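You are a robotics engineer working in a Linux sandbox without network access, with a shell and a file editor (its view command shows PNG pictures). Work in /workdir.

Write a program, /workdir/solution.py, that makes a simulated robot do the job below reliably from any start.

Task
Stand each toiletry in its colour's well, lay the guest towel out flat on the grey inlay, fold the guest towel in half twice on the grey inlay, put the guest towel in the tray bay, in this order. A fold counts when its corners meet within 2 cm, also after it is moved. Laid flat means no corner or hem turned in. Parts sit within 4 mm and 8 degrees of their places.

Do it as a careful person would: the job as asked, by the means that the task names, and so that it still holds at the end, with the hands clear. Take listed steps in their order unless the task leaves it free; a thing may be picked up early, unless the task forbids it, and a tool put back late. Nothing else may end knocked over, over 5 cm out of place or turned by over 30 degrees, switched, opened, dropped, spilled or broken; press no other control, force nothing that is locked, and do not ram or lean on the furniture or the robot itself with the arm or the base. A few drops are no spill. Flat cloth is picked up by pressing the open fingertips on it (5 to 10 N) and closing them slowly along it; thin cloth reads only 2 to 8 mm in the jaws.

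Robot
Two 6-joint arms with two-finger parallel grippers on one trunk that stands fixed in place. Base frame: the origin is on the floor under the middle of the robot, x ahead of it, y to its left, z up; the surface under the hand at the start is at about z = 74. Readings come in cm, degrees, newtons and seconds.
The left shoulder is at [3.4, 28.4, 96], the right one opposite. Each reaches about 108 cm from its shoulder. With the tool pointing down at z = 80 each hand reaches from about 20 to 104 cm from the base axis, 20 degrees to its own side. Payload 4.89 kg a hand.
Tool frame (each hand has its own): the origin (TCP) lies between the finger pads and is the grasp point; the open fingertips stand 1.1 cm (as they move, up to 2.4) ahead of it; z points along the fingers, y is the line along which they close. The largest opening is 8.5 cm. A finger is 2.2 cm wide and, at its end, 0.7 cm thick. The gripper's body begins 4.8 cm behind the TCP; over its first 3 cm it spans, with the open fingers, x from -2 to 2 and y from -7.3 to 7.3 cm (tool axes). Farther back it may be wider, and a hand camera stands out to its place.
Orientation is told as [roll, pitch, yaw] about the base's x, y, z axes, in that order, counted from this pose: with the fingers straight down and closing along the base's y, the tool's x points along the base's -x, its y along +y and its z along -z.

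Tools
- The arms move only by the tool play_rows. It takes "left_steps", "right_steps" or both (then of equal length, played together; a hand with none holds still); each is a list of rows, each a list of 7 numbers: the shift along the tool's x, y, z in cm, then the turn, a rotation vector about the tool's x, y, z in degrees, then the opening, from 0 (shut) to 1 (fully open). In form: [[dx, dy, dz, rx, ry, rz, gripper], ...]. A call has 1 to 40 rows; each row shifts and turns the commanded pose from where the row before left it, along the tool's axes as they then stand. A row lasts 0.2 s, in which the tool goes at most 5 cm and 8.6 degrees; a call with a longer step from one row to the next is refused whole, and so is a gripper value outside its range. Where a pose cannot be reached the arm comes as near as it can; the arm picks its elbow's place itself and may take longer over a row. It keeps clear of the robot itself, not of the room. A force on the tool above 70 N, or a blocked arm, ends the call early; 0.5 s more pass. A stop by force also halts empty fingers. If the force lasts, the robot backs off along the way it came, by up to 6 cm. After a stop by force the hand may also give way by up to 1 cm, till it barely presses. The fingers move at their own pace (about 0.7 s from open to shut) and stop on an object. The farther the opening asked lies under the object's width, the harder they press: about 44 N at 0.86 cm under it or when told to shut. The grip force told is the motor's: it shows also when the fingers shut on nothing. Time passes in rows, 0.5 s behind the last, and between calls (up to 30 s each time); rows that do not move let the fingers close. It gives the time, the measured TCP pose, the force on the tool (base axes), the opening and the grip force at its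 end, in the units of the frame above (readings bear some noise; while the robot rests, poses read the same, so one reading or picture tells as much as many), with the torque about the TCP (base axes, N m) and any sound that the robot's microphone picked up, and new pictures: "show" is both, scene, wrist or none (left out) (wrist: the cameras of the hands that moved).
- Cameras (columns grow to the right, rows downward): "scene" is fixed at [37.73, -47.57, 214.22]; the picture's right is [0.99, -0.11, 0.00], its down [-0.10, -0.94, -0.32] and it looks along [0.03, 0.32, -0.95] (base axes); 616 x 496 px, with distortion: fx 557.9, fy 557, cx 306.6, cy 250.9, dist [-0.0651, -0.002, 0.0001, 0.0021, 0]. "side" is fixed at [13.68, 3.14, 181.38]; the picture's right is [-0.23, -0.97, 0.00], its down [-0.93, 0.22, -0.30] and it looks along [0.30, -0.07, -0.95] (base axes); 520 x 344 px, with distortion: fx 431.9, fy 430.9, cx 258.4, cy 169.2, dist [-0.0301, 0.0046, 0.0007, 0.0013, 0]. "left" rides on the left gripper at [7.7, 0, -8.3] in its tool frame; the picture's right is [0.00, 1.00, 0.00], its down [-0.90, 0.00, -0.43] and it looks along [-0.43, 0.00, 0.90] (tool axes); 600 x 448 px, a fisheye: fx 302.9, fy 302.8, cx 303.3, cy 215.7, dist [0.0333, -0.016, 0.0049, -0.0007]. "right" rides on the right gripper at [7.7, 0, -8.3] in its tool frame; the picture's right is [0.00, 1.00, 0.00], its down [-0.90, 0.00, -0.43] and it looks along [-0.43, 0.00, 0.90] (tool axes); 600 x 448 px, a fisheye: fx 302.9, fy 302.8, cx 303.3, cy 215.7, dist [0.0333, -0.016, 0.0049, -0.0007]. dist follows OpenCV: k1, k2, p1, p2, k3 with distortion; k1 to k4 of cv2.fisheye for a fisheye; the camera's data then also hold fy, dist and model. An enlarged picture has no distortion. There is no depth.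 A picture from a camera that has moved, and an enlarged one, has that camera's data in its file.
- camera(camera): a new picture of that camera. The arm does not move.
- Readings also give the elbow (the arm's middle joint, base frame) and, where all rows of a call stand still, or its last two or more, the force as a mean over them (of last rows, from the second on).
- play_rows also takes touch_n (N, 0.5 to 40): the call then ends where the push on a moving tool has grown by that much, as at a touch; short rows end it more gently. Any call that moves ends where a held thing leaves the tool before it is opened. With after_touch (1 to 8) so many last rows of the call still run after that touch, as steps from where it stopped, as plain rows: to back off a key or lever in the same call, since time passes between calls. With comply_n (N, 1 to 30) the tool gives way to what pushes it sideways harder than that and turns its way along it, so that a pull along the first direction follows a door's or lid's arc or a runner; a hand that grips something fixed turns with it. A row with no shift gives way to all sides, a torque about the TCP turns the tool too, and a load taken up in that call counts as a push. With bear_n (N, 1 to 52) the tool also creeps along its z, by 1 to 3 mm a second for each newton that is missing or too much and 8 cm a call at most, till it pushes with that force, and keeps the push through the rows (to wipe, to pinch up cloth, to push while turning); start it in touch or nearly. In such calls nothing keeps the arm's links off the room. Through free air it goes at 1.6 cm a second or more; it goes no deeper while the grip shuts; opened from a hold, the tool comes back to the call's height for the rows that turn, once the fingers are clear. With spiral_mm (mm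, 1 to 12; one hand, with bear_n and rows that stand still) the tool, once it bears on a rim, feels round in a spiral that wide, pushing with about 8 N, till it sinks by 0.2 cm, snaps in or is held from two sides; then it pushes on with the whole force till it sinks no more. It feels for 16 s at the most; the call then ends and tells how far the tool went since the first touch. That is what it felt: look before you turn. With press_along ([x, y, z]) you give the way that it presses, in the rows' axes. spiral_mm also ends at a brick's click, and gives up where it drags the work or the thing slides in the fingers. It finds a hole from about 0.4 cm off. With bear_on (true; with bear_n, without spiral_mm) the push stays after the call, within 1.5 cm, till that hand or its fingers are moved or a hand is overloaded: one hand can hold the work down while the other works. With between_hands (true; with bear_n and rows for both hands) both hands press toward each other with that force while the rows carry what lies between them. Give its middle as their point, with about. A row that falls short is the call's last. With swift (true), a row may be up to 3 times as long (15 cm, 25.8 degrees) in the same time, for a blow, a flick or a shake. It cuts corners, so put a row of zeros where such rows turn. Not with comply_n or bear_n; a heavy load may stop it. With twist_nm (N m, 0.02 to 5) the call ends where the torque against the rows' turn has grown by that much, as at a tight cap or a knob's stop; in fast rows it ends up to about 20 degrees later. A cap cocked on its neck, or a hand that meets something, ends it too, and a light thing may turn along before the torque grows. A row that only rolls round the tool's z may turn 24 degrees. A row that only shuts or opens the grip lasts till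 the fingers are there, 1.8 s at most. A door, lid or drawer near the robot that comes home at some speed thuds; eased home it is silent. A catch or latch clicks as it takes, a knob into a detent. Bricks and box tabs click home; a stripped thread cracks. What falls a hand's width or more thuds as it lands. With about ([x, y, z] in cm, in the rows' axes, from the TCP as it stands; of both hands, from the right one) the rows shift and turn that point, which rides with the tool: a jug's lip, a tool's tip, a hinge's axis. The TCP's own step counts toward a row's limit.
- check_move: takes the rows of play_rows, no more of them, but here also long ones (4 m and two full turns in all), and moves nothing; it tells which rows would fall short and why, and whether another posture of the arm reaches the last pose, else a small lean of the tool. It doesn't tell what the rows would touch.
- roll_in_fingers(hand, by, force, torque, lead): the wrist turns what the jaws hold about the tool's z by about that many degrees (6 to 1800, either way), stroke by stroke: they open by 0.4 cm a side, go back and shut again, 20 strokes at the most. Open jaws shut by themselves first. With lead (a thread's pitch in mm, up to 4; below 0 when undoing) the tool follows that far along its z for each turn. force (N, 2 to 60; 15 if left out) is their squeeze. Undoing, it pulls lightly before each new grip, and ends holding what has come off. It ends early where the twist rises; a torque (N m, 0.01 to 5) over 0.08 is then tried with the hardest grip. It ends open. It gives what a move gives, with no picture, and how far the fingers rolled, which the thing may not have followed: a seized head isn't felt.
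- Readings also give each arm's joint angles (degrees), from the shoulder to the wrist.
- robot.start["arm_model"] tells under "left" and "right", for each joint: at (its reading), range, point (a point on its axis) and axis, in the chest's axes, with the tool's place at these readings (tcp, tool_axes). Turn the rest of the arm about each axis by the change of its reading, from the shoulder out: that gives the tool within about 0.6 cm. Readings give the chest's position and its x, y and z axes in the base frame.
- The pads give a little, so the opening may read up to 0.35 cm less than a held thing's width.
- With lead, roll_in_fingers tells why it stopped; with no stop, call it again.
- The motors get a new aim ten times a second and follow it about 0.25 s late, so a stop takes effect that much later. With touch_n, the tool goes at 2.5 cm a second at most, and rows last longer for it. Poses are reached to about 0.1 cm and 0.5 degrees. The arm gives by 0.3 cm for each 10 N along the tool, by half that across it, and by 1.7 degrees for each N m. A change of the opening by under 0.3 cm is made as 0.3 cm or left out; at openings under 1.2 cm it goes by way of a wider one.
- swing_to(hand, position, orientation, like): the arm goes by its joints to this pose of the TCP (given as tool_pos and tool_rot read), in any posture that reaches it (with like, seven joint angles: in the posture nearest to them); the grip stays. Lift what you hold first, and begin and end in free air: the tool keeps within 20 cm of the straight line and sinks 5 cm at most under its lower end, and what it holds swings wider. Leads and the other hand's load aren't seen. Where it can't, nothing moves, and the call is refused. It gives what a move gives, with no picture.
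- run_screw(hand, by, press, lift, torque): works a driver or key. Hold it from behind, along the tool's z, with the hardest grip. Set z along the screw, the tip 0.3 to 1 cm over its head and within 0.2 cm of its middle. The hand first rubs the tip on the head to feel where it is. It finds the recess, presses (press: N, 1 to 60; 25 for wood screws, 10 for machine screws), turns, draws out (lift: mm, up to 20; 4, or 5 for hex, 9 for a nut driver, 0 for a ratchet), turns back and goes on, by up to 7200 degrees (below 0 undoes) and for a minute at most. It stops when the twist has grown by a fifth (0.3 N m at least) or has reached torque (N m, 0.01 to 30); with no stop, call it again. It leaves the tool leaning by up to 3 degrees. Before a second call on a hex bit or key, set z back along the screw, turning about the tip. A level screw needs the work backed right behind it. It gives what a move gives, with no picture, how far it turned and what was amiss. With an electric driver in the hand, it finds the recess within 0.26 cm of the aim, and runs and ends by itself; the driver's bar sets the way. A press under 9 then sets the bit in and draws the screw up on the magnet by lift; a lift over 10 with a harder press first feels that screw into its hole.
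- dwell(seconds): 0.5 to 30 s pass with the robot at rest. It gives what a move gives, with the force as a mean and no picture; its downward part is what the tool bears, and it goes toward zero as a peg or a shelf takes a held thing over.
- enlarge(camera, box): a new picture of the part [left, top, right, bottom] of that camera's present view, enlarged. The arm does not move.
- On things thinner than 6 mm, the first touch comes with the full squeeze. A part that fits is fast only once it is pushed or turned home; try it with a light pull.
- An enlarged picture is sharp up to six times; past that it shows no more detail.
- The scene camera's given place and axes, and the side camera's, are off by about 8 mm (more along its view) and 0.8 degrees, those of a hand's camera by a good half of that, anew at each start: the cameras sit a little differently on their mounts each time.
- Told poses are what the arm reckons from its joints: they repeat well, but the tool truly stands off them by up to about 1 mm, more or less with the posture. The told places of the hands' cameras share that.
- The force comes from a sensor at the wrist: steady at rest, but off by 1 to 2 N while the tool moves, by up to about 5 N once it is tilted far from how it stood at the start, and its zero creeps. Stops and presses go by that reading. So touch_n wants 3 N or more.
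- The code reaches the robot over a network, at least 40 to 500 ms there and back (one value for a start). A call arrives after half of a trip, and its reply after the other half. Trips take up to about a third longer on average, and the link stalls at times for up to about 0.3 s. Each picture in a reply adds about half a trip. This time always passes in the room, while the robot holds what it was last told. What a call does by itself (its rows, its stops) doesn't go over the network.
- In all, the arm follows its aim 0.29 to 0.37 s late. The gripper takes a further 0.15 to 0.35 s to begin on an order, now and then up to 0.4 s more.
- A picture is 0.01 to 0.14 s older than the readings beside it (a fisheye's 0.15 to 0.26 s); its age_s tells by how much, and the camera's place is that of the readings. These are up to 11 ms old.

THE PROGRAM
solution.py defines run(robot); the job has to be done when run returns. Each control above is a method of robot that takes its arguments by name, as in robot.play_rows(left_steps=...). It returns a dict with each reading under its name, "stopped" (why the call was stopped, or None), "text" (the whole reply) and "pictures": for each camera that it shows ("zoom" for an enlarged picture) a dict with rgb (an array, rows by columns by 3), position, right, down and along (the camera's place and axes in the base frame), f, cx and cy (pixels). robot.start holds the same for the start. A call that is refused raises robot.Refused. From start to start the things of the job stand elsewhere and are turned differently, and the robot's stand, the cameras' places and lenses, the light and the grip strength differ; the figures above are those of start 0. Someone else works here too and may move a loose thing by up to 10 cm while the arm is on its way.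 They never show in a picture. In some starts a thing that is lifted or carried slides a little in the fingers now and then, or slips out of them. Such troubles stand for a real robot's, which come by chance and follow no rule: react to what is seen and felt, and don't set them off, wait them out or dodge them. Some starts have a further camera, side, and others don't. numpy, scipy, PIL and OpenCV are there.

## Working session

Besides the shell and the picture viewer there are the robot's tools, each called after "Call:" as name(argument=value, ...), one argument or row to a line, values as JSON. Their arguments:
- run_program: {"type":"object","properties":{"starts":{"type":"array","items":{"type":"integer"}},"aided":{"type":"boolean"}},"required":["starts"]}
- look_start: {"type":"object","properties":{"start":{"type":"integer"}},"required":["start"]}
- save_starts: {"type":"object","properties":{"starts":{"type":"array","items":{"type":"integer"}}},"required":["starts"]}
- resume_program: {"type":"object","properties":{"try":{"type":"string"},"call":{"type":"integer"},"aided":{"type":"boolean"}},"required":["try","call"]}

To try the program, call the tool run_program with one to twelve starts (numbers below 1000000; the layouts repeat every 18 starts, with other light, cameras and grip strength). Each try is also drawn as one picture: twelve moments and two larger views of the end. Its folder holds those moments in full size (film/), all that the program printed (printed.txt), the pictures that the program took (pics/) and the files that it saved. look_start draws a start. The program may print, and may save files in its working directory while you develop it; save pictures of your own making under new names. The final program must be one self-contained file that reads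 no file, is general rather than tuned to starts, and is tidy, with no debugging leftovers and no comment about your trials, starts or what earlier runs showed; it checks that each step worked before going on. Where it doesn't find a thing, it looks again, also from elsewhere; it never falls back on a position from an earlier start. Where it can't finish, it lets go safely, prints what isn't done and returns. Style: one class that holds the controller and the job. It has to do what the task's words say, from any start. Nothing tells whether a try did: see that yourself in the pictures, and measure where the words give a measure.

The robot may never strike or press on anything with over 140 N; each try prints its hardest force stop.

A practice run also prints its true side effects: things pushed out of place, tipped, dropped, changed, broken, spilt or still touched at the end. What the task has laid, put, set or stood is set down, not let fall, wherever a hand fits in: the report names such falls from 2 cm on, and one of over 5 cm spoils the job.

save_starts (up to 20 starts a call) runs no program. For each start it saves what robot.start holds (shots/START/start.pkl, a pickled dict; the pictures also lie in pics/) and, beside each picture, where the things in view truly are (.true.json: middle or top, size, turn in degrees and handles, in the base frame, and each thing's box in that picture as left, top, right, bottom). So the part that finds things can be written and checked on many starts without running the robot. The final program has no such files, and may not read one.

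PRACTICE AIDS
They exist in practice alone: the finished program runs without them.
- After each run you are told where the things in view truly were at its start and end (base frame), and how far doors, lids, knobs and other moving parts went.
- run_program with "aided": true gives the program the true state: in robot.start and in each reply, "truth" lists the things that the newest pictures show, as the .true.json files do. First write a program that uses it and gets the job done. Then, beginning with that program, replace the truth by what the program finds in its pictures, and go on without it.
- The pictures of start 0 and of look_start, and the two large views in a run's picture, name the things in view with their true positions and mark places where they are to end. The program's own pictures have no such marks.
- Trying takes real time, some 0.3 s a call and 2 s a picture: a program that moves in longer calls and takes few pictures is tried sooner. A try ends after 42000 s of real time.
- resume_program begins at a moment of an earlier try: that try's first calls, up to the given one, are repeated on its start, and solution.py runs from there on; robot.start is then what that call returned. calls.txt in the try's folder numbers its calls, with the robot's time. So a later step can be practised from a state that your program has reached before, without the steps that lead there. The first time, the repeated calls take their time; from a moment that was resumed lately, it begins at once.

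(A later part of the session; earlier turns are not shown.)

View /workdir/view/a.jpg

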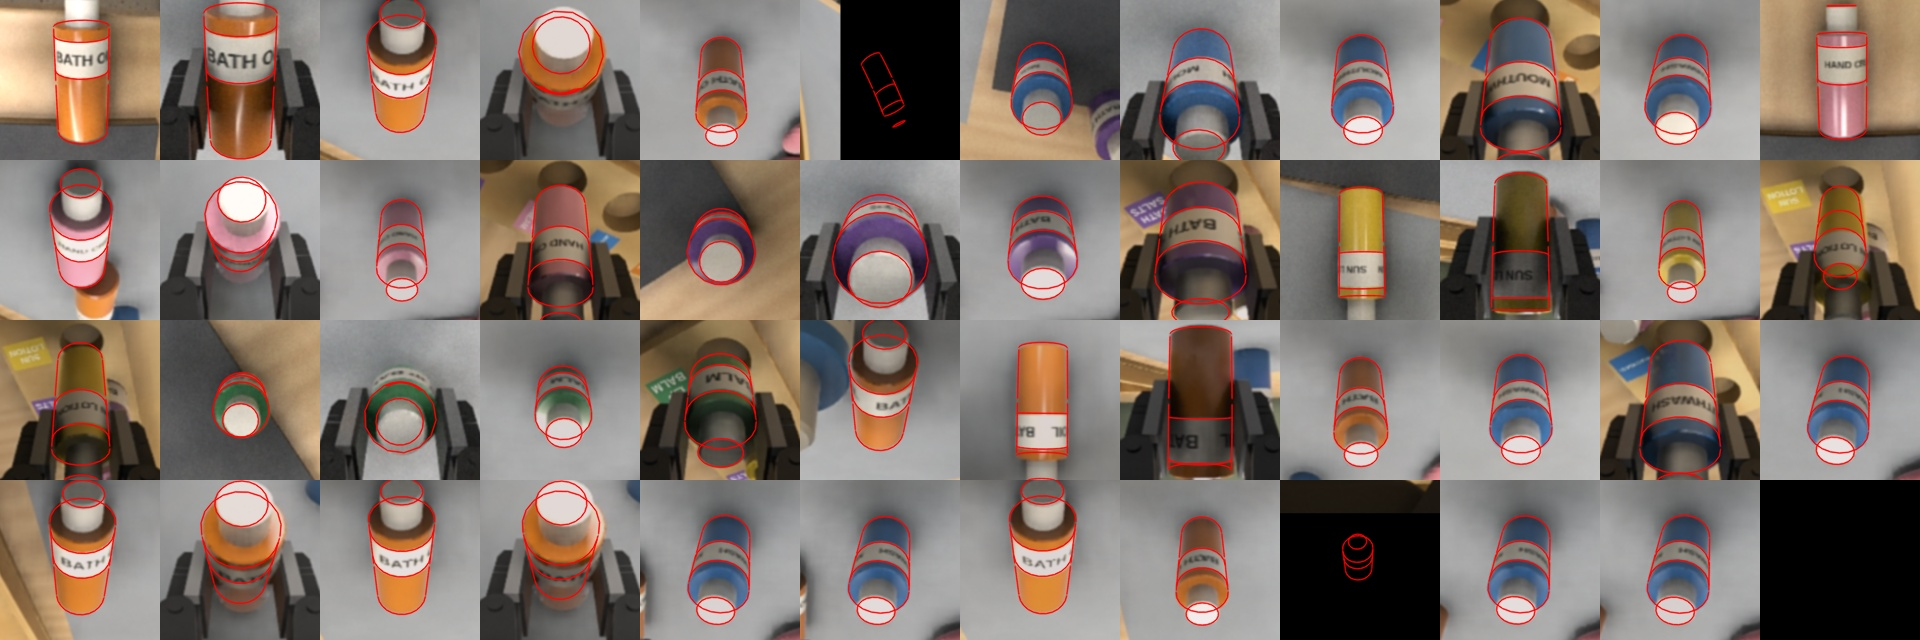

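```bash
cd /workdir/dev && ls -la && cat p0_head.py
```

```text
total 172
drwxr-xr-x 3 agent agent  4096 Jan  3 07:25 .
drwxr-xr-x 8 agent agent  4096 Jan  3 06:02 ..
-rw-r--r-- 1 agent agent  4365 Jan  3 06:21 base0.py
-rw-r--r-- 1 agent agent  2363 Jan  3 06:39 c1.py
-rw-r--r-- 1 agent agent  1977 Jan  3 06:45 c4.py
-rw-r--r-- 1 agent agent   176 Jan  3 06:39 cal0_left.npy
-rw-r--r-- 1 agent agent   176 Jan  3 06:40 cal0_right.npy
-rw-r--r-- 1 agent agent  1511 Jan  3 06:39 cam.py
-rw-r--r-- 1 agent agent  3857 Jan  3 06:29 e7.py
-rw-r--r-- 1 agent agent   722 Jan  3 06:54 ed.py
-rwxr-xr-x 1 agent agent   120 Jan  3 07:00 mk.sh
-rw-r--r-- 1 agent agent   990 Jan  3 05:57 mont.py
-rw-r--r-- 1 agent agent  1210 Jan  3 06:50 off.py
drwxr-xr-x 2 agent agent  4096 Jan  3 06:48 old
-rw-r--r-- 1 agent agent 21093 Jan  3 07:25 p0_head.py
-rw-r--r-- 1 agent agent 14359 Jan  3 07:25 p1_find.py
-rw-r--r-- 1 agent agent 17156 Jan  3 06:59 p2_bottles.py
-rwxr-xr-x 1 agent agent   218 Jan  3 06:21 show.sh
-rw-r--r-- 1 agent agent   263 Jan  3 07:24 sv.py
-rw-r--r-- 1 agent agent   363 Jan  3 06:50 t1.py
-rw-r--r-- 1 agent agent  1100 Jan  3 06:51 t2.py
-rw-r--r-- 1 agent agent  1194 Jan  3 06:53 t3.py
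-rw-r--r-- 1 agent agent  1191 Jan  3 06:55 t4.py
-rw-r--r-- 1 agent agent   709 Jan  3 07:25 t5.py
-rw-r--r-- 1 agent agent  1297 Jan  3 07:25 t6.py
-rw-r--r-- 1 agent agent   305 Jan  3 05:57 truth.py
-rw-r--r-- 1 agent agent   137 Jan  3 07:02 w_b.py
-rw-r--r-- 1 agent agent  1256 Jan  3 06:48 w_collect.py
-rw-r--r-- 1 agent agent  3874 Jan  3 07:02 w_dev.py
"""Stands the toiletries in their wells, then spreads, folds and stows the guest towel.

Lengths are in cm, angles in degrees, forces in newtons. Places are told in the table frame: the
base's axes, with the origin on the middle of the grey inlay. A pose is a pair (place, tool axes).
"""
from collections import namedtuple
from itertools import product
from types import SimpleNamespace

import cv2
import numpy as np
from scipy import ndimage
from scipy.optimize import least_squares, minimize
from scipy.spatial.transform import Rotation

# The robot.
HANDS = ("left", "right")
SIDE = {"left": 1, "right": -1}
OTHER = {"left": "right", "right": "left"}
OPEN = 8.5
ROW_SECONDS = 0.2
UP = np.array([0.0, 0.0, 1.0])
FINGERS_DOWN = np.diag([-1.0, 1.0, -1.0])
CAMERA_BOX = np.array(list(product((6.0, 7.5, 9.0, 10.2), (-2.2, -0.7, 0.7, 2.2), (-7.6, -9.6, -11.6))))

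# The work station.
TABLE_HEIGHT = 74.0
INLAY_HALF = np.array([19.0, 25.0])
FRONT_EDGE, LEFT_WALL, RIGHT_WALL = -22.0, 55.5, -61.5
SHELF_FRONT, SHELF_HEIGHT = 24.0, 55.0
BOARD_TOP = 0.9

# Maps of the table top: rows run along x, columns along y.
CELL = 0.2
MAP_CORNER = np.array([-30.0, -64.0])
MAP_SHAPE = (380, 610)
PATCH = 160
CIRCLE = np.array([(np.cos(angle), np.sin(angle)) for angle in np.radians(np.arange(0, 360, 15))])

# The toiletries. A colour is a hue, its spread, and its least strength before grey and before wood.
Colour = namedtuple("Colour", "hue spread on_grey on_wood")
Kind = namedtuple("Kind", "radius height colour")
TOILETRIES = {
    "green": Kind(1.5, 4.8, Colour(-136, 30, 0.17, 0.17)),
    "yellow": Kind(1.2, 7.2, Colour(-80, 12, 0.30, 0.55)),
    "purple": Kind(1.8, 5.6, Colour(58, 24, 0.17, 0.17)),
    "pink": Kind(1.3, 6.8, Colour(8, 22, 0.13, 0.15)),
    "blue": Kind(1.6, 7.0, Colour(143, 28, 0.22, 0.18)),
    "orange": Kind(1.4, 7.6, Colour(-47, 18, 0.30, 0.60)),
}
CAP_HEIGHT, CAP_SHARE = 1.5, 0.58
LABEL_BELOW_SHOULDER = np.array([2.35, 0.5])
SQUEEZE, RELEASE_SLACK = 0.6, 1.2
Bottle = namedtuple("Bottle", "name foot axis")

# The tray, from its middle. The wells lie along its x in the order of TOILETRIES.
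TRAY_HALF, TRAY_TOP, TRAY_FLOOR = np.array([15.0, 13.5]), 2.2, 0.6
WELL_X = {name: 4.9 * (index - 2.5) for index, name in enumerate(TOILETRIES)}
WELL_Y, WELL_PLAY, TAG_Y, TAG_HALF = -8.5, 0.08, -11.9, np.array([1.0, 1.3])
BAY_Y, BAY_HALF = 3.4, np.array([14.3, 9.4])
OVER_WELLS = (-1, -48, 20, 90, 24)

TOWEL_LONG, TOWEL_SHORT, HEAP_HEIGHT = 45.0, 30.0, 7.0
TOWEL_COLOUR = Colour(3, 24, 0.16, 0.16)


def unit(vector):
    vector = np.asarray(vector, float)
    return vector / (np.linalg.norm(vector, axis=-1, keepdims=True) + 1e-12)


def span(a, b):
    return np.linalg.norm(np.subtract(a, b), axis=-1)


def wrap(angle, period=360):
    return (angle + period / 2) % period - period / 2


def bearing(vector):
    return np.degrees(np.arctan2(vector[1], vector[0]))


def turn(axis, angle):
    return Rotation.from_rotvec(unit(axis) * np.radians(angle)).as_matrix()


def raised(points, height):
    """Points of the table's plane, put at a height."""
    points = np.asarray(points, float)[..., :2]
    return np.concatenate([points, np.full_like(points[..., :1], height)], -1)


def attitude(yaw=0.0, pitch=0.0):
    """Tool axes: fingers down, swung toward the hand's camera by pitch, then turned by yaw."""
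    return turn(UP, yaw) @ turn([0, 1, 0], pitch) @ FINGERS_DOWN


def tip_ahead(opening):
    """How far the fingertips stand ahead of the TCP."""
    return np.sqrt(5.75 ** 2 - (opening / 2 - 0.57) ** 2) - 3.3


def rectangle(middle, half, yaw=0.0):
    signs = np.array([[-1, -1], [1, -1], [1, 1], [-1, 1]])
    return np.asarray(middle)[:2] + (signs * half) @ turn(UP, yaw)[:2, :2].T


def to_cells(points):
    return (np.asarray(points)[..., :2] - MAP_CORNER) / CELL


def from_cells(cells):
    return np.asarray(cells) * CELL + MAP_CORNER


def map_value(grid, points):
    cells = np.clip(np.rint(to_cells(points)).astype(int), 0, np.subtract(MAP_SHAPE, 1))
    return grid[cells[..., 0], cells[..., 1]]


def map_polygon(points):
    """The convex hull of the points as a mask on the map."""
    hull = cv2.convexHull(np.rint(to_cells(points).reshape(-1, 2)[:, ::-1] * 16).astype(np.int32))
    return cv2.fillConvexPoly(np.zeros(MAP_SHAPE, np.uint8), hull, 1, shift=4) > 0


def distance_from(mask):
    return cv2.distanceTransform(np.uint8(~mask), cv2.DIST_L2, 5) * CELL


def grown(mask, by):
    """A mask on the map, widened or (below zero) narrowed."""
    return distance_from(mask) <= by if by >= 0 else distance_from(~mask) > -by


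def largest_part(mask):
    labels, count = ndimage.label(mask)
    return labels == 1 + np.argmax(np.bincount(labels.ravel())[1:]) if count else mask


def sample(image, pixels):
    flat = pixels.reshape(-1, pixels.shape[-2], 2).astype(np.float32)
    values = cv2.remap(image, flat, None, cv2.INTER_LINEAR)
    return values.reshape(pixels.shape[:-1] + image.shape[2:])


def tint(rgb):
    """Hue and strength of colours that are told relative to the inlay's grey."""
    red, green, blue = np.moveaxis(np.log(np.maximum(rgb, 1e-3)), -1, 0)
    return np.degrees(np.arctan2(blue - green, red - green)), np.hypot(red - green, blue - green)


def descend(cost, start, steps):
    """The nearest minimum of a cost, sought with first steps of the given sizes."""
    simplex = np.vstack([np.zeros(len(steps)), np.eye(len(steps))])
    options = dict(initial_simplex=simplex, xatol=0.06, fatol=np.inf, maxfev=200)
    return start + steps * minimize(lambda x: cost(start + steps * x), simplex[0],
                                    method="Nelder-Mead", options=options).x


def require(condition, complaint):
    """Ends the present step, which its caller may try anew."""
    if not condition:
        raise RuntimeError(complaint)


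class Housekeeper:
    """The controller of both arms, and the job."""

    def __init__(self, robot):
        self.robot = robot
        self.reading = robot.start
        hands_middle = np.mean([robot.start[hand + "_tool_pos"] for hand in HANDS], axis=0)
        self.origin = raised(hands_middle, TABLE_HEIGHT)
        self.opening = {hand: OPEN for hand in HANDS}
        self.mount_error = {hand: np.zeros(6) for hand in HANDS}
        self.grey = {hand: np.full(3, 170.0) for hand in HANDS}
        self.map_points = from_cells(np.moveaxis(np.indices(MAP_SHAPE), 0, -1))
        self.towel = np.zeros(MAP_SHAPE, bool)
        self.board = np.zeros(MAP_SHAPE, bool)
        self.tray = None
        self.bottles = {}
        self.seated = set()
        self.held = dict.fromkeys(HANDS)
        self.setbacks = dict.fromkeys(TOILETRIES, 0)

    # ---------------------------------------------------------------- moving

    def pose(self, hand):
        axes = Rotation.from_euler("xyz", self.reading[hand + "_tool_rot"], degrees=True)
        return self.reading[hand + "_tool_pos"] - self.origin, axes.as_matrix() @ FINGERS_DOWN

    def width(self, hand):
        return self.reading[hand + "_grip_width"]

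    def force(self, hand):
        return np.array(self.reading[hand + "_wrist_force"])

    def arm(self, hand, place, axes):
        """The arm's posture for a pose: heading, stretch, wrist angles and the wrist's housings."""
        base = np.add(self.robot.start["arm_model"][hand]["point"][0],
                      self.reading["chest position"]) - self.origin
        wrist = place - 24.2 * axes[:, 2]
        offset = np.arcsin(13.4 / max(span(wrist[:2], base[:2]), 14.0))
        heading = bearing(wrist - base) + SIDE[hand] * np.degrees(offset)
        across = turn(UP, heading)[:, 1]
        ahead = unit(np.cross(axes[:, 2], across))
        knee = wrist - 10.0 * ahead
        outward = SIDE[hand] * across
        return SimpleNamespace(
            heading=heading,
            stretch=span(knee + 13.4 * outward, base),
            bend=np.degrees(np.arcsin(np.clip(axes[:, 2] @ outward, -1, 1))),
            roll=np.degrees(np.arctan2(-axes[:, 1] @ ahead, -axes[:, 0] @ ahead)),
            housings=np.array([wrist, knee, knee + 13.4 * outward]))

    def coordinates(self, hand, place, axes):
        """A pose as place, lean and yaw; between such, the wrist stays inside its range."""
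        place = np.asarray(place, float)
        lean = unit(np.cross(-UP, axes[:, 2])) * np.arccos(np.clip(-axes[2, 2], -1, 1))
        yaw = bearing(Rotation.from_rotvec(-lean).apply(-axes[:, 0]))
        heading = self.arm(hand, place, axes).heading
        return np.array([*place, *np.degrees(lean[:2]), heading + wrap(yaw - heading)])

    @staticmethod
    def pose_at(coordinates):
        lean = Rotation.from_rotvec(np.radians([*coordinates[3:5], 0.0])).as_matrix()
        return coordinates[:3], lean @ attitude(coordinates[5])

    def play(self, rows, **options):
        """Plays rows whose last number is the opening in cm. Returns why they stopped, if so."""
        for first in range(0, len(next(iter(rows.values()))), 40):
            steps = {hand + "_steps": [[*map(float, row[:6]), float(row[6]) / OPEN]
                                       for row in rows[hand][first:first + 40]] for hand in rows}
            self.reading = self.robot.play_rows(**steps, **options)
            if self.reading["stopped"]:
                break
        return self.reading["stopped"]

    def move(self, *waypoints, speed=22.0, smooth=2, **options):
        """Goes through waypoints, each a dict of poses by hand. Tells whether a touch ended it."""
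        hands = list(waypoints[0])
        path = [np.array([self.coordinates(hand, *self.pose(hand)) for hand in hands])]
        for waypoint in waypoints:
            goal = np.array([self.coordinates(hand, *waypoint[hand]) for hand in hands])
            count = max(span(goal[:, :3], path[-1][:, :3]).max() / (speed * ROW_SECONDS),
                        span(goal[:, 3:], path[-1][:, 3:]).max() / 7.5, 1)
            path += list(np.linspace(path[-1], goal, int(np.ceil(count)) + 1)[1:])
        path = path[:1] * (smooth - 1) + path + path[-1:] * (smooth - 1)
        path = [np.mean(path[i:i + smooth], axis=0) for i in range(len(path) - smooth + 1)]
        rows = {hand: [] for hand in hands}
        while len(path) > 1:
            steps = [self.step(self.pose_at(a), self.pose_at(b)) for a, b in zip(*path[:2])]
            if max(np.linalg.norm(step[3:]) for step in steps) > 8.5:
                path.insert(1, (path[0] + path[1]) / 2)
                continue
            path.pop(0)
            for hand, step in zip(hands, steps):
                rows[hand].append([*step, self.opening[hand]])
        stopped = self.play(rows, **options)
        require(not stopped or "touch_n" in options and "left the tool" not in stopped, stopped)
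        return bool(stopped)

    @staticmethod
    def step(start, end):
        turning = Rotation.from_matrix(start[1].T @ end[1]).as_rotvec()
        return np.array([*(start[1].T @ (end[0] - start[0])), *np.degrees(turning)])

    def shift(self, hands, by, **options):
        poses = {hand: self.pose(hand) for hand in hands}
        return self.move({hand: (place + by, axes) for hand, (place, axes) in poses.items()},
                         **options)

    def grip(self, hands, opening, rows=1):
        steps = {hand: [[0] * 6 + [width] for width in
                        np.linspace(self.opening[hand], opening, rows + 1)[1:]] for hand in hands}
        self.opening.update(dict.fromkeys(hands, opening))
        self.play(steps)

    def rest(self, rows=2):
        self.play({hand: [[0] * 6 + [self.opening[hand]]] * rows for hand in HANDS})

    @staticmethod
    def gripper_shape(opening):
        """Points on the gripper in the tool frame, by finger, section and point."""
        tip, half = tip_ahead(opening), opening / 2
        cuts = np.array([(tip, 1.1, half, half + 0.75), (tip - 3.7, 1.15, half, half + 1.5),
                         (tip - 4.6, 1.95, half - 0.2, half + 3.1),
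                         (-7.8, 2.0, 0.0, 5.6 + 0.4 * half), (-10.0, 3.6, 0.0, 4.6 + 0.3 * half),
                         (-22.0, 3.8, 0.0, 3.8)])
        z, wide, inner, outer = np.linspace(cuts[:-1], cuts[1:], 7).transpose(2, 1, 0)
        outline = list(product((-1, 0, 1), (0, 0.33, 0.67, 1)))
        return np.array([np.concatenate(
            [np.stack([x * wide, side * (inner + y * (outer - inner)), z], -1) for x, y in outline],
            axis=1) for side in (1, -1)])

    # ---------------------------------------------------------------- seeing

    def look(self, hand):
        return self.view_of(hand, self.robot.camera(camera=hand)["pictures"][hand])

    def view_of(self, hand, picture):
        """A picture with its camera's true place, what the fingers leave free, and true colours."""
        view = SimpleNamespace(hand=hand, picture=picture)
        self.mount(view, self.mount_error[hand])
        raw = cv2.GaussianBlur(picture["rgb"].astype(np.float32), (0, 0), 0.7) + 4
        free = np.zeros(raw.shape[:2], np.uint8)
        cv2.circle(free, (int(picture["cx"]), int(picture["cy"])), 335, 1, -1)
        place, axes = self.pose(hand)
        free[int(self.project(view, place + axes @ [3.7, 0, -6.0])[1]):] = 0
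        for finger in self.gripper_shape(self.width(hand)):
            for section in finger[:3]:
                pixels = self.project(view, place + section @ axes.T).astype(np.int32)
                cv2.fillConvexPoly(free, cv2.convexHull(pixels), 0)
        view.free = cv2.erode(free, np.ones((7, 7)), borderValue=0).astype(np.float32)
        inlay = np.mgrid[-17:17:0.5, -23:20:0.5].transpose(1, 2, 0)
        pixels = self.project(view, raised(inlay, 0))
        colours = sample(raw, pixels)[sample(view.free, pixels) > 0.99]
        colours = colours[colours.min(axis=1) > 60]
        redness = np.log(colours[:, 0] / colours[:, 1])
        if len(colours) > 600 and np.percentile(redness, 8) < 0.12:
            self.grey[hand] = np.median(colours[redness < np.percentile(redness, 8) + 0.05], axis=0)
        view.rgb = (raw / self.grey[hand]).astype(np.float32)
        behind = self.locate(view, np.indices(free.shape[::-1]).T, 0)
        on_grey = (np.abs(behind[..., :2]) < INLAY_HALF - 0.4).all(axis=-1)
        on_grey |= map_value(grown(self.board, -1), behind)
        view.colours = {name: self.likeness(view.rgb, kind.colour, on_grey) * view.free
                        for name, kind in TOILETRIES.items()}
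        return view

    @staticmethod
    def likeness(rgb, colour, on_grey=True):
        """From 0 to 1, how well pixels agree with a colour."""
        hue, strength = tint(rgb)
        least = np.where(on_grey, colour.on_grey, colour.on_wood).astype(np.float32)
        return (np.clip((colour.spread - np.abs(wrap(hue - colour.hue))) / 6 + 0.5, 0, 1)
                * np.clip(2.5 * strength / least - 2, 0, 1) * (rgb.max(axis=-1) > 0.16))

    def mount(self, view, error):
        told = np.column_stack([view.picture[key] for key in ("right", "down", "along")])
        view.place = view.picture["position"] + told @ error[:3] - self.origin
        view.axes = told @ Rotation.from_rotvec(np.radians(error[3:])).as_matrix()

    @staticmethod
    def project(view, points):
        lens = view.picture
        local = (points - view.place) @ view.axes
        off_axis = np.hypot(local[..., 0], local[..., 1]) + 1e-9
        angle = np.minimum(np.arctan2(off_axis, local[..., 2]), 1.5)
        scale = angle * np.polyval([*lens["dist"][::-1], 1], angle ** 2) / off_axis
        return (lens["cx"], lens["cy"]) + local[..., :2] * scale[..., None] * (lens["f"], lens["fy"])

    @staticmethod
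    def locate(view, pixels, height):
        """Where the rays of pixels meet a level plane."""
        lens = view.picture
        flat = (np.asarray(pixels, float) - (lens["cx"], lens["cy"])) / (lens["f"], lens["fy"])
        angle = bent = np.linalg.norm(flat, axis=-1, keepdims=True) + 1e-9
        for _ in range(5):
            angle = bent / np.polyval([*lens["dist"][::-1], 1], angle ** 2)
        rays = np.concatenate([flat / bent * np.sin(angle), np.cos(angle)], -1) @ view.axes.T
        return view.place + rays * (height - view.place[2]) / np.minimum(rays[..., 2:], -1e-3)

    def top_view(self, views, height):
        """The map's colours, each from the steepest view of it, and the mask of what is seen."""
        points = raised(self.map_points, height)
        rgb, best = np.ones(MAP_SHAPE + (3,), np.float32), np.full(MAP_SHAPE, 0.5)
        for view in views:
            pixels = self.project(view, points)
            steep = unit(view.place - points)[..., 2] * (sample(view.free, pixels) > 0.99)
            rgb[steep > best] = sample(view.rgb, pixels)[steep > best]
            best = np.maximum(best, steep)
        return rgb, best > 0.5

    def find_inlay(self, views):
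        """Moves the origin to the grey rectangle in the wood. Tells whether there is one."""
        rgb, seen = self.top_view(views, 0)
        warmth = np.clip(np.log(rgb[..., 0] / rgb[..., 2]) - 0.22, -0.2, 0.2)
        warmth *= seen & (rgb.min(axis=-1) > 0.3)
        inner = np.pad(np.zeros(np.rint(2 * INLAY_HALF / CELL).astype(int) - 20), 10,
                       constant_values=-1)
        pattern = np.pad(inner, 10, constant_values=1).astype(np.float32)
        match = cv2.filter2D(warmth, -1, pattern / np.abs(pattern).sum(),
                             borderType=cv2.BORDER_CONSTANT)
        if match.max() < 0.05:
            return False
        self.origin = self.origin + raised(self.map_points[match == match.max()][0], 0)
        return True

    def inlay_edges(self, view, middle, yaw, reach):
        """Pixels on the inlay's rim, each with that side's normal and the pixels per cm across."""
        found = []
        across = np.arange(-reach - 0.8, reach + 0.81, 0.05)
        for normal in np.array([[1, 0], [-1, 0], [0, 1], [0, -1]]):
            length = INLAY_HALF @ np.abs(normal[::-1]) - 1
            along = np.arange(-length, length, 0.1)[:, None, None] * normal[::-1]
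            points = raised(normal * INLAY_HALF + along + across[:, None] * normal, 0)
            pixels = self.project(view, points @ turn(UP, yaw).T + raised(middle, 0))
            colours = ndimage.uniform_filter1d(sample(view.rgb, pixels), 5, axis=0)[2::5]
            slopes = ndimage.gaussian_filter1d(colours[..., 0] - colours[..., 2], 3, order=1)
            for line, colour, slope in zip(pixels[2::5], colours, slopes):
                k = 16 + np.argmax(slope[16:-16])
                if colour[k - 14:k + 15].min() < 0.25 or slope[k] <= max(slope[k - 1], slope[k + 1]):
                    continue
                red, green, blue = np.log(colour[k + 10] / colour[k - 10])
                if red - blue > 0.25 and 0.3 < (green - blue) / (red - blue) < 0.9 > abs(green) * 3:
                    low, peak, high = slope[k - 1:k + 2]
                    stride = line[k + 1] - line[k]
                    pixel = line[k] + stride * (high - low) / (4 * peak - 2 * low - 2 * high)
                    found.append([*pixel, *normal, np.linalg.norm(stride) / 0.05])
        return np.reshape(found, (-1, 5))

    def fit_mount(self, views):
        """Fits a hand camera's mounting error and the inlay's middle to the inlay's rim."""
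        def misfit(guess):
            parts = [guess[:6], guess[9:]]
            for view, edge in zip(views, edges):
                self.mount(view, guess[:6])
                points = self.locate(view, edge[:, :2], 0) - raised(guess[6:8], 0)
                out = ((points @ turn(UP, guess[8]))[:, :2] * edge[:, 2:4]).sum(axis=1)
                parts.append((out - np.abs(edge[:, 2:4]) @ INLAY_HALF) * edge[:, 4] - guess[9])
            return np.concatenate(parts)

        best = np.zeros(10)
        for reach in (2.2, 0.6):
            for view in views:
                self.mount(view, best[:6])
            edges = [self.inlay_edges(view, best[6:8], best[8], reach) for view in views]
            fit = least_squares(misfit, best, loss="soft_l1", f_scale=0.3)
            best = fit.x
        require(len(fit.fun) > 200 and np.median(np.abs(fit.fun)) < 0.8, "the inlay is not clear")
        return best[:6], best[6:8]

    def calibrate(self, height):
        """Finds the inlay, and from several views of it how the cameras sit on the hands."""
        def both_look(x, y, z, yaw, pitch):
            self.move({hand: ([x, side * y, z], attitude(side * yaw, pitch))
                       for hand, side in SIDE.items()})
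            return [self.look(hand) for hand in HANDS]

        views = both_look(0, 20, height, 0, 15)
        require(self.find_inlay(views), "the inlay is not in sight")
        for station in ((-1, 17, 26, 70, 35), (-12, 18, 16, 0, 10), (-1, 21, 26, -80, 10)):
            views += both_look(*station)
        middles = []
        for hand in HANDS:
            self.mount_error[hand], middle = self.fit_mount([v for v in views if v.hand == hand])
            middles.append(middle)
        self.origin = self.origin + raised(np.mean(middles, axis=0), 0)
```

```bash
cd /workdir/dev && cat p1_find.py
```

```text
    # ---------------------------------------------------------------- finding things

    def towel_mask(self, rgb, seen):
        """The towel on the map: its pink, joined across the white stripes."""
        pink = (self.likeness(rgb, TOWEL_COLOUR) > 0.5) & seen
        broad = grown(grown(grown(pink, 1.2), -3.2), 2.0)
        return ndimage.binary_fill_holes(
            grown(grown(pink & grown(largest_part(broad), 1.5), 1.2), -1.2))

    def find_board(self, views):
        rgb, seen = self.top_view(views, BOARD_TOP)
        dark = (seen & (rgb.max(axis=-1) < 0.62) & (tint(rgb)[1] < 0.2) & ~grown(self.towel, 1)
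                & (self.map_points[..., 0] > FRONT_EDGE) & (np.abs(self.map_points[..., 1] - 30) < 22))
        points = self.map_points[largest_part(grown(grown(dark, -0.9), 0.9))].astype(np.float32)
        if len(points) * CELL ** 2 > 120:
            self.board = map_polygon(cv2.boxPoints(cv2.minAreaRect(points)))

    @staticmethod
    def on_tray(tray, points):
        """Table places of points given from the middle of a tray that lies at (x, y, yaw)."""
        return np.asarray(points) @ turn(UP, tray[2])[:2, :2].T + tray[:2]

    def well(self, name):
        """The middle of a well's floor."""
        return raised(self.on_tray(self.tray, [WELL_X[name], WELL_Y]), TRAY_FLOOR)

    def find_tray(self, view):
        """Finds the tray by its row of colour tags, then finely by the rims of tags and wells."""
        pixels = self.project(view, raised(self.map_points, TRAY_TOP))
        spots = {}
        for name in TOILETRIES:
            colour = sample(view.colours[name], pixels)
            spots[name] = cv2.blur(colour, (11, 9)) - cv2.blur(colour, (21, 21))
        middles = np.mgrid[-14:14:0.4, -52:-26:0.4].reshape(2, -1).T
        yaws = np.arange(-40, 41, 2)
        match = np.array([np.mean([
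            map_value(spots[name], middles + self.on_tray([0, 0, yaw], [WELL_X[name], TAG_Y]))
            for name in TOILETRIES], axis=0) for yaw in yaws])
        if match.max() < 0.15:
            return False
        row, column = np.unravel_index(match.argmax(), match.shape)
        coarse = np.array([*middles[column], yaws[row]])

        rims, normals = [], []
        for name, kind in TOILETRIES.items():
            if name not in self.seated:
                rims += list([WELL_X[name], WELL_Y] + (kind.radius + WELL_PLAY) * CIRCLE)
                normals += list(CIRCLE)
            for normal, along in product(CIRCLE[::6], (-0.6, 0, 0.6)):
                rims.append([WELL_X[name], TAG_Y] + (normal + along * normal[::-1]) * TAG_HALF)
                normals.append(normal)
        sides = rims + np.multiply.outer([-0.1, 0.1], normals)
        image = np.log(cv2.GaussianBlur(view.rgb, (0, 0), 0.8))

        def dullness(tray):
            inner, outer = sample(image, self.project(view, raised(self.on_tray(tray, sides), TRAY_TOP)))
            return -np.tanh(2 * span(inner, outer)).mean()

        nudges = product(np.arange(-0.4, 0.41, 0.2), np.arange(-0.4, 0.41, 0.2), (-1.2, 0, 1.2))
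        start = min((coarse + nudge for nudge in nudges), key=dullness)
        self.tray = descend(dullness, start, [0.1, 0.1, 0.5])
        return True

    @staticmethod
    def bottle_rings(bottle):
        """The two end circles of a bottle's body, label, shoulder and cap."""
        kind = TOILETRIES[bottle.name]
        shoulder = kind.height - CAP_HEIGHT
        levels = np.array([0, *(shoulder - LABEL_BELOW_SHOULDER), shoulder, kind.height])
        across = unit(np.cross(bottle.axis, [0.48, 0.6, 0.64]))
        circle = kind.radius * CIRCLE @ [across, np.cross(bottle.axis, across)]
        return (bottle.foot + np.c_[levels[:-1], levels[1:]][..., None, None] * bottle.axis
                + np.array([1, 1, 1, CAP_SHARE])[:, None, None, None] * circle)

    @staticmethod
    def middle(bottle):
        return bottle.foot + bottle.axis * (TOILETRIES[bottle.name].height - CAP_HEIGHT) / 2

    def patches(self, views, name, point):
        """What the views show around a point: a bottle's colour, white, and other bottles."""
        kind, found = TOILETRIES[name], []
        for view in views:
            pixel, distance = self.project(view, point), span(view.place, point)
            if sample(view.free, pixel[None])[0] < 0.5:
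                continue
            scale = 12 * view.picture["f"] / distance / PATCH
            corner = pixel - scale * PATCH / 2
            pixels = corner + scale * np.indices((PATCH, PATCH)).T
            rgb, colour = sample(view.rgb, pixels), sample(view.colours[name], pixels)
            hue, strength = tint(rgb)
            glare = ((np.abs(wrap(hue - kind.colour.hue)) < 30) & (rgb.max(axis=-1) > 1)
                     | (sample(view.picture["rgb"], pixels).max(axis=-1) > 248))
            doubt = np.maximum(sample(sum(view.colours.values()), pixels), 0.75 * glare)
            weight = sample(view.free, pixels) * scale * (1 - 0.8 * np.clip(doubt - colour, 0, 1))
            white = np.clip(2.2 - 10 * strength, 0, 1) * np.clip(1.4 * rgb[..., 1] - 0.7, 0, 1)
            found.append(SimpleNamespace(
                view=view, corner=corner, scale=scale, colour=colour, white=white, weight=weight,
                gains=[weight * (2 * colour - 0.8), weight * (0.5 * white - 0.3 - 0.3 * colour)]))
        return found

    def sketch(self, patch, rings):
        """A bottle as a patch would show it: body, label, shoulder and cap as 1 to 4."""
        outlines = (self.project(patch.view, rings).reshape(4, -1, 2) - patch.corner) / patch.scale
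        outlines += 0.5 * unit(outlines.mean(axis=1, keepdims=True) - outlines)
        canvas = np.zeros((PATCH, PATCH), np.uint8)
        for part in np.argsort(-span(rings.mean(axis=(1, 2)), patch.view.place)):
            hull = cv2.convexHull(np.rint(16 * outlines[part]).astype(np.int32))
            cv2.fillConvexPoly(canvas, hull, int(1 + part), shift=4)
        return canvas

    def gain(self, patches, bottle):
        rings = self.bottle_rings(bottle)
        total = 0.0
        for patch in patches:
            canvas = self.sketch(patch, rings)
            total += np.where(canvas & 1, *patch.gains)[canvas > 0].sum()
        return total

    def agreement(self, patches, bottle):
        """From 0 to 1, how far a bottle's colour and its white cap are just where they should be."""
        both, either, white, cap = 0.0, 1e-6, 1e-6, 1e-6
        for patch in patches:
            canvas = self.sketch(patch, self.bottle_rings(bottle))
            near = cv2.dilate(canvas, np.ones((25, 25))) > 0
            both += (patch.weight * patch.colour * (canvas & 1)).sum()
            either += (patch.weight * np.maximum(patch.colour, canvas & 1))[near].sum()
            white += (patch.weight * patch.white)[canvas == 4].sum()
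            cap += patch.weight[canvas == 4].sum()
        return both / either * min(0.5 + 2 * white / cap, 1)

    def nudged(self, bottle, shifts, pivots, amounts):
        """A bottle shifted along some directions and turned about others, by 0.3 rad for 1."""
        middle = self.middle(bottle)
        turning = 0.3 * np.dot(amounts[len(shifts):], np.reshape(pivots, (-1, 3)))
        foot, axis = Rotation.from_rotvec(turning).apply([bottle.foot - middle, bottle.axis])
        return Bottle(bottle.name, middle + np.dot(amounts[:len(shifts)], shifts) + foot, axis)

    def fit_bottle(self, patches, bottle, shifts, pivots=()):
        """Shifts and turns a bottle's model till its colours match best."""
        amounts = np.zeros(len(shifts) + len(pivots))
        for size in (0.6, -0.2):
            amounts = descend(lambda x: -self.gain(patches, self.nudged(bottle, shifts, pivots, x)),
                              amounts, [size] * len(amounts))
        return self.nudged(bottle, shifts, pivots, amounts)

    @staticmethod
    def bottle_contours(bottle, eye):
        """The lines that a bottle shows to an eye, each as a row of points."""
        kind, ramp = TOILETRIES[bottle.name], np.linspace(-1, 1, 12)
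        shoulder, cap = kind.height - CAP_HEIGHT, CAP_SHARE * kind.radius
        sideways = np.cross(bottle.axis, eye - bottle.foot)
        limb = np.arccos(kind.radius / max(span(sideways, 0), 1.2 * kind.radius))
        far_end = shoulder if (eye - bottle.foot) @ bottle.axis > 0 else 0
        lines = [(level, kind.radius, limb * ramp)
                 for level in (0, *(shoulder - LABEL_BELOW_SHOULDER))]
        lines.append((far_end, kind.radius, np.pi + (np.pi - limb) * ramp))
        for side in (1, -1):
            lines += [(shoulder * (part + 0.23 * ramp), kind.radius, side * limb)
                      for part in (0.25, 0.75)]
            lines.append((kind.height, cap, side * np.pi / 2 * (1 + ramp)))
        level, radius, angle = np.array([np.broadcast_arrays(*line) for line in lines]).swapaxes(0, 1)
        frame = [np.cross(unit(sideways), bottle.axis), unit(sideways), bottle.axis]
        return bottle.foot + np.stack([radius * np.cos(angle), radius * np.sin(angle), level], -1) @ frame

    def sharpness(self, view, bottle, reach=1.5):
        """From 0 to 1, how clearly a view shows edges along a bottle's contours."""
        pixels = self.project(view, self.bottle_contours(bottle, view.place))
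        normals = unit(np.gradient(pixels, axis=1))[..., ::-1] * [1, -1]
        inner, outer = np.log(0.05 + sample(view.rgb, pixels + np.multiply.outer([-reach, reach], normals)))
        free = sample(view.free, pixels)
        return (np.tanh(3 * span(inner, outer)) * free + 0.45 * (1 - free)).mean()

    def trace_bottle(self, view, bottle, shifts, pivots=()):
        """Shifts and turns a bottle's model till its contours lie on a close view's edges."""
        def dullness(amounts, reach=1.5):
            return -self.sharpness(view, self.nudged(bottle, shifts, pivots, amounts), reach)

        count = len(shifts) + len(pivots)
        guesses = sorted(product((-0.5, -0.25, 0, 0.25, 0.5), repeat=count), key=lambda x: dullness(x, 3))
        fits = [descend(dullness, np.array(guess), [0.15] * count) for guess in [[0] * count] + guesses[:3]]
        return self.nudged(bottle, shifts, pivots, min(fits, key=dullness))

    def settle(self, patches, bottle):
        """Refits a bottle on the ground where it is, or above that if several views show it so."""
        upright = bottle.axis[2] > 0.95
        level = map_value(self.ground(), self.middle(bottle))
        level += 0 if upright else TOILETRIES[bottle.name].radius
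        resting = self.fit_bottle(patches, bottle._replace(foot=raised(bottle.foot, level)),
                                  np.eye(3)[:2], [] if upright else [UP])
        if len(patches) < 2:
            return resting
        free = self.fit_bottle(patches, resting, np.eye(3),
                               [] if upright else [UP, np.cross(UP, bottle.axis)])
        propped = (self.middle(free)[2] > self.middle(resting)[2] + 0.25
                   and self.agreement(patches, free) > self.agreement(patches, resting) + 0.08)
        return free if propped else resting

    def search_pose(self, patches, name, point):
        """The best match among the ways that a bottle can stand or lie near a point."""
        point = raised(point, map_value(self.ground(), point))
        spots = point + raised([(0, 0), *(1.3 * CIRCLE[::4])], 0)
        standing = [Bottle(name, spot, UP) for spot in spots]
        lying = [Bottle(name, spot + TOILETRIES[name].radius * UP - 1.8 * axis, axis)
                 for axis in raised(CIRCLE[::2], 0) for spot in spots]
        for guesses in (standing, lying):
            guesses.sort(key=lambda guess: -self.gain(patches, guess))
        turned = next(guess for guess in lying if guess.axis @ lying[0].axis < -0.7)
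        fits = [self.fit_bottle(patches, guess, np.eye(3)[:2], pivots)
                for guess, pivots in ((standing[0], []), (lying[0], [UP]), (turned, [UP]))]
        return max(fits, key=lambda fit: self.gain(patches, fit))

    def find_bottle(self, name, views):
        """The best match for a toiletry among the blobs of its colour, or None."""
        kind, seeds = TOILETRIES[name], []
        tag = self.on_tray(self.tray, [WELL_X[name], TAG_Y])
        for view in views:
            mask = cv2.morphologyEx(np.uint8(view.colours[name] > 0.5), cv2.MORPH_OPEN, np.ones((2, 2)))
            mask = cv2.morphologyEx(mask, cv2.MORPH_CLOSE, np.ones((5, 5)))
            _, labels, stats, pixels = cv2.connectedComponentsWithStats(mask)
            for label, point in enumerate(self.locate(view, pixels[1:], 2.5), 1):
                area = stats[label, 4] * (span(view.place, point) / view.picture["f"]) ** 2
                if (0.8 < area < 40 and FRONT_EDGE - 4 < point[0] < 42 and span(point[:2], tag) > 1.6
                        and RIGHT_WALL < point[1] < LEFT_WALL and unit(view.place - point)[2] > 0.55):
                    vivid = np.percentile(tint(view.rgb[labels == label])[1], 80) - 0.8 * kind.colour.on_wood
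                    seeds.append((min(area, 5) * vivid / span(view.place, point), point))
        tried, best, best_agreement = [], None, 0.38
        for _, point in sorted(seeds, key=lambda seed: -seed[0]):
            if len(tried) > 5 or best_agreement > 0.62 or any(span(point, p) < 2.5 for p in tried):
                continue
            tried.append(point)
            steep = [view for view in views if unit(view.place - point)[2] > 0.55]
            for _ in range(2):
                patches = self.patches(steep, name, point)
                bottle = self.search_pose(patches, name, point)
                point = bottle.foot + 2 * bottle.axis
            if self.agreement(patches, bottle) > 0.25:
                bottle = self.settle(patches, bottle)
            if self.agreement(patches, bottle) > best_agreement:
                best, best_agreement = bottle, self.agreement(patches, bottle)
        return best

    def ground(self):
        """The height of the table, the board and the tray on the map."""
        heights = np.float32(self.board * BOARD_TOP)
        if self.tray is not None:
            for y, half, height in ((0, TRAY_HALF, TRAY_TOP), (BAY_Y, BAY_HALF, TRAY_FLOOR)):
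                heights[map_polygon(self.on_tray(self.tray, rectangle([0, y], half)))] = height
        return heights
```

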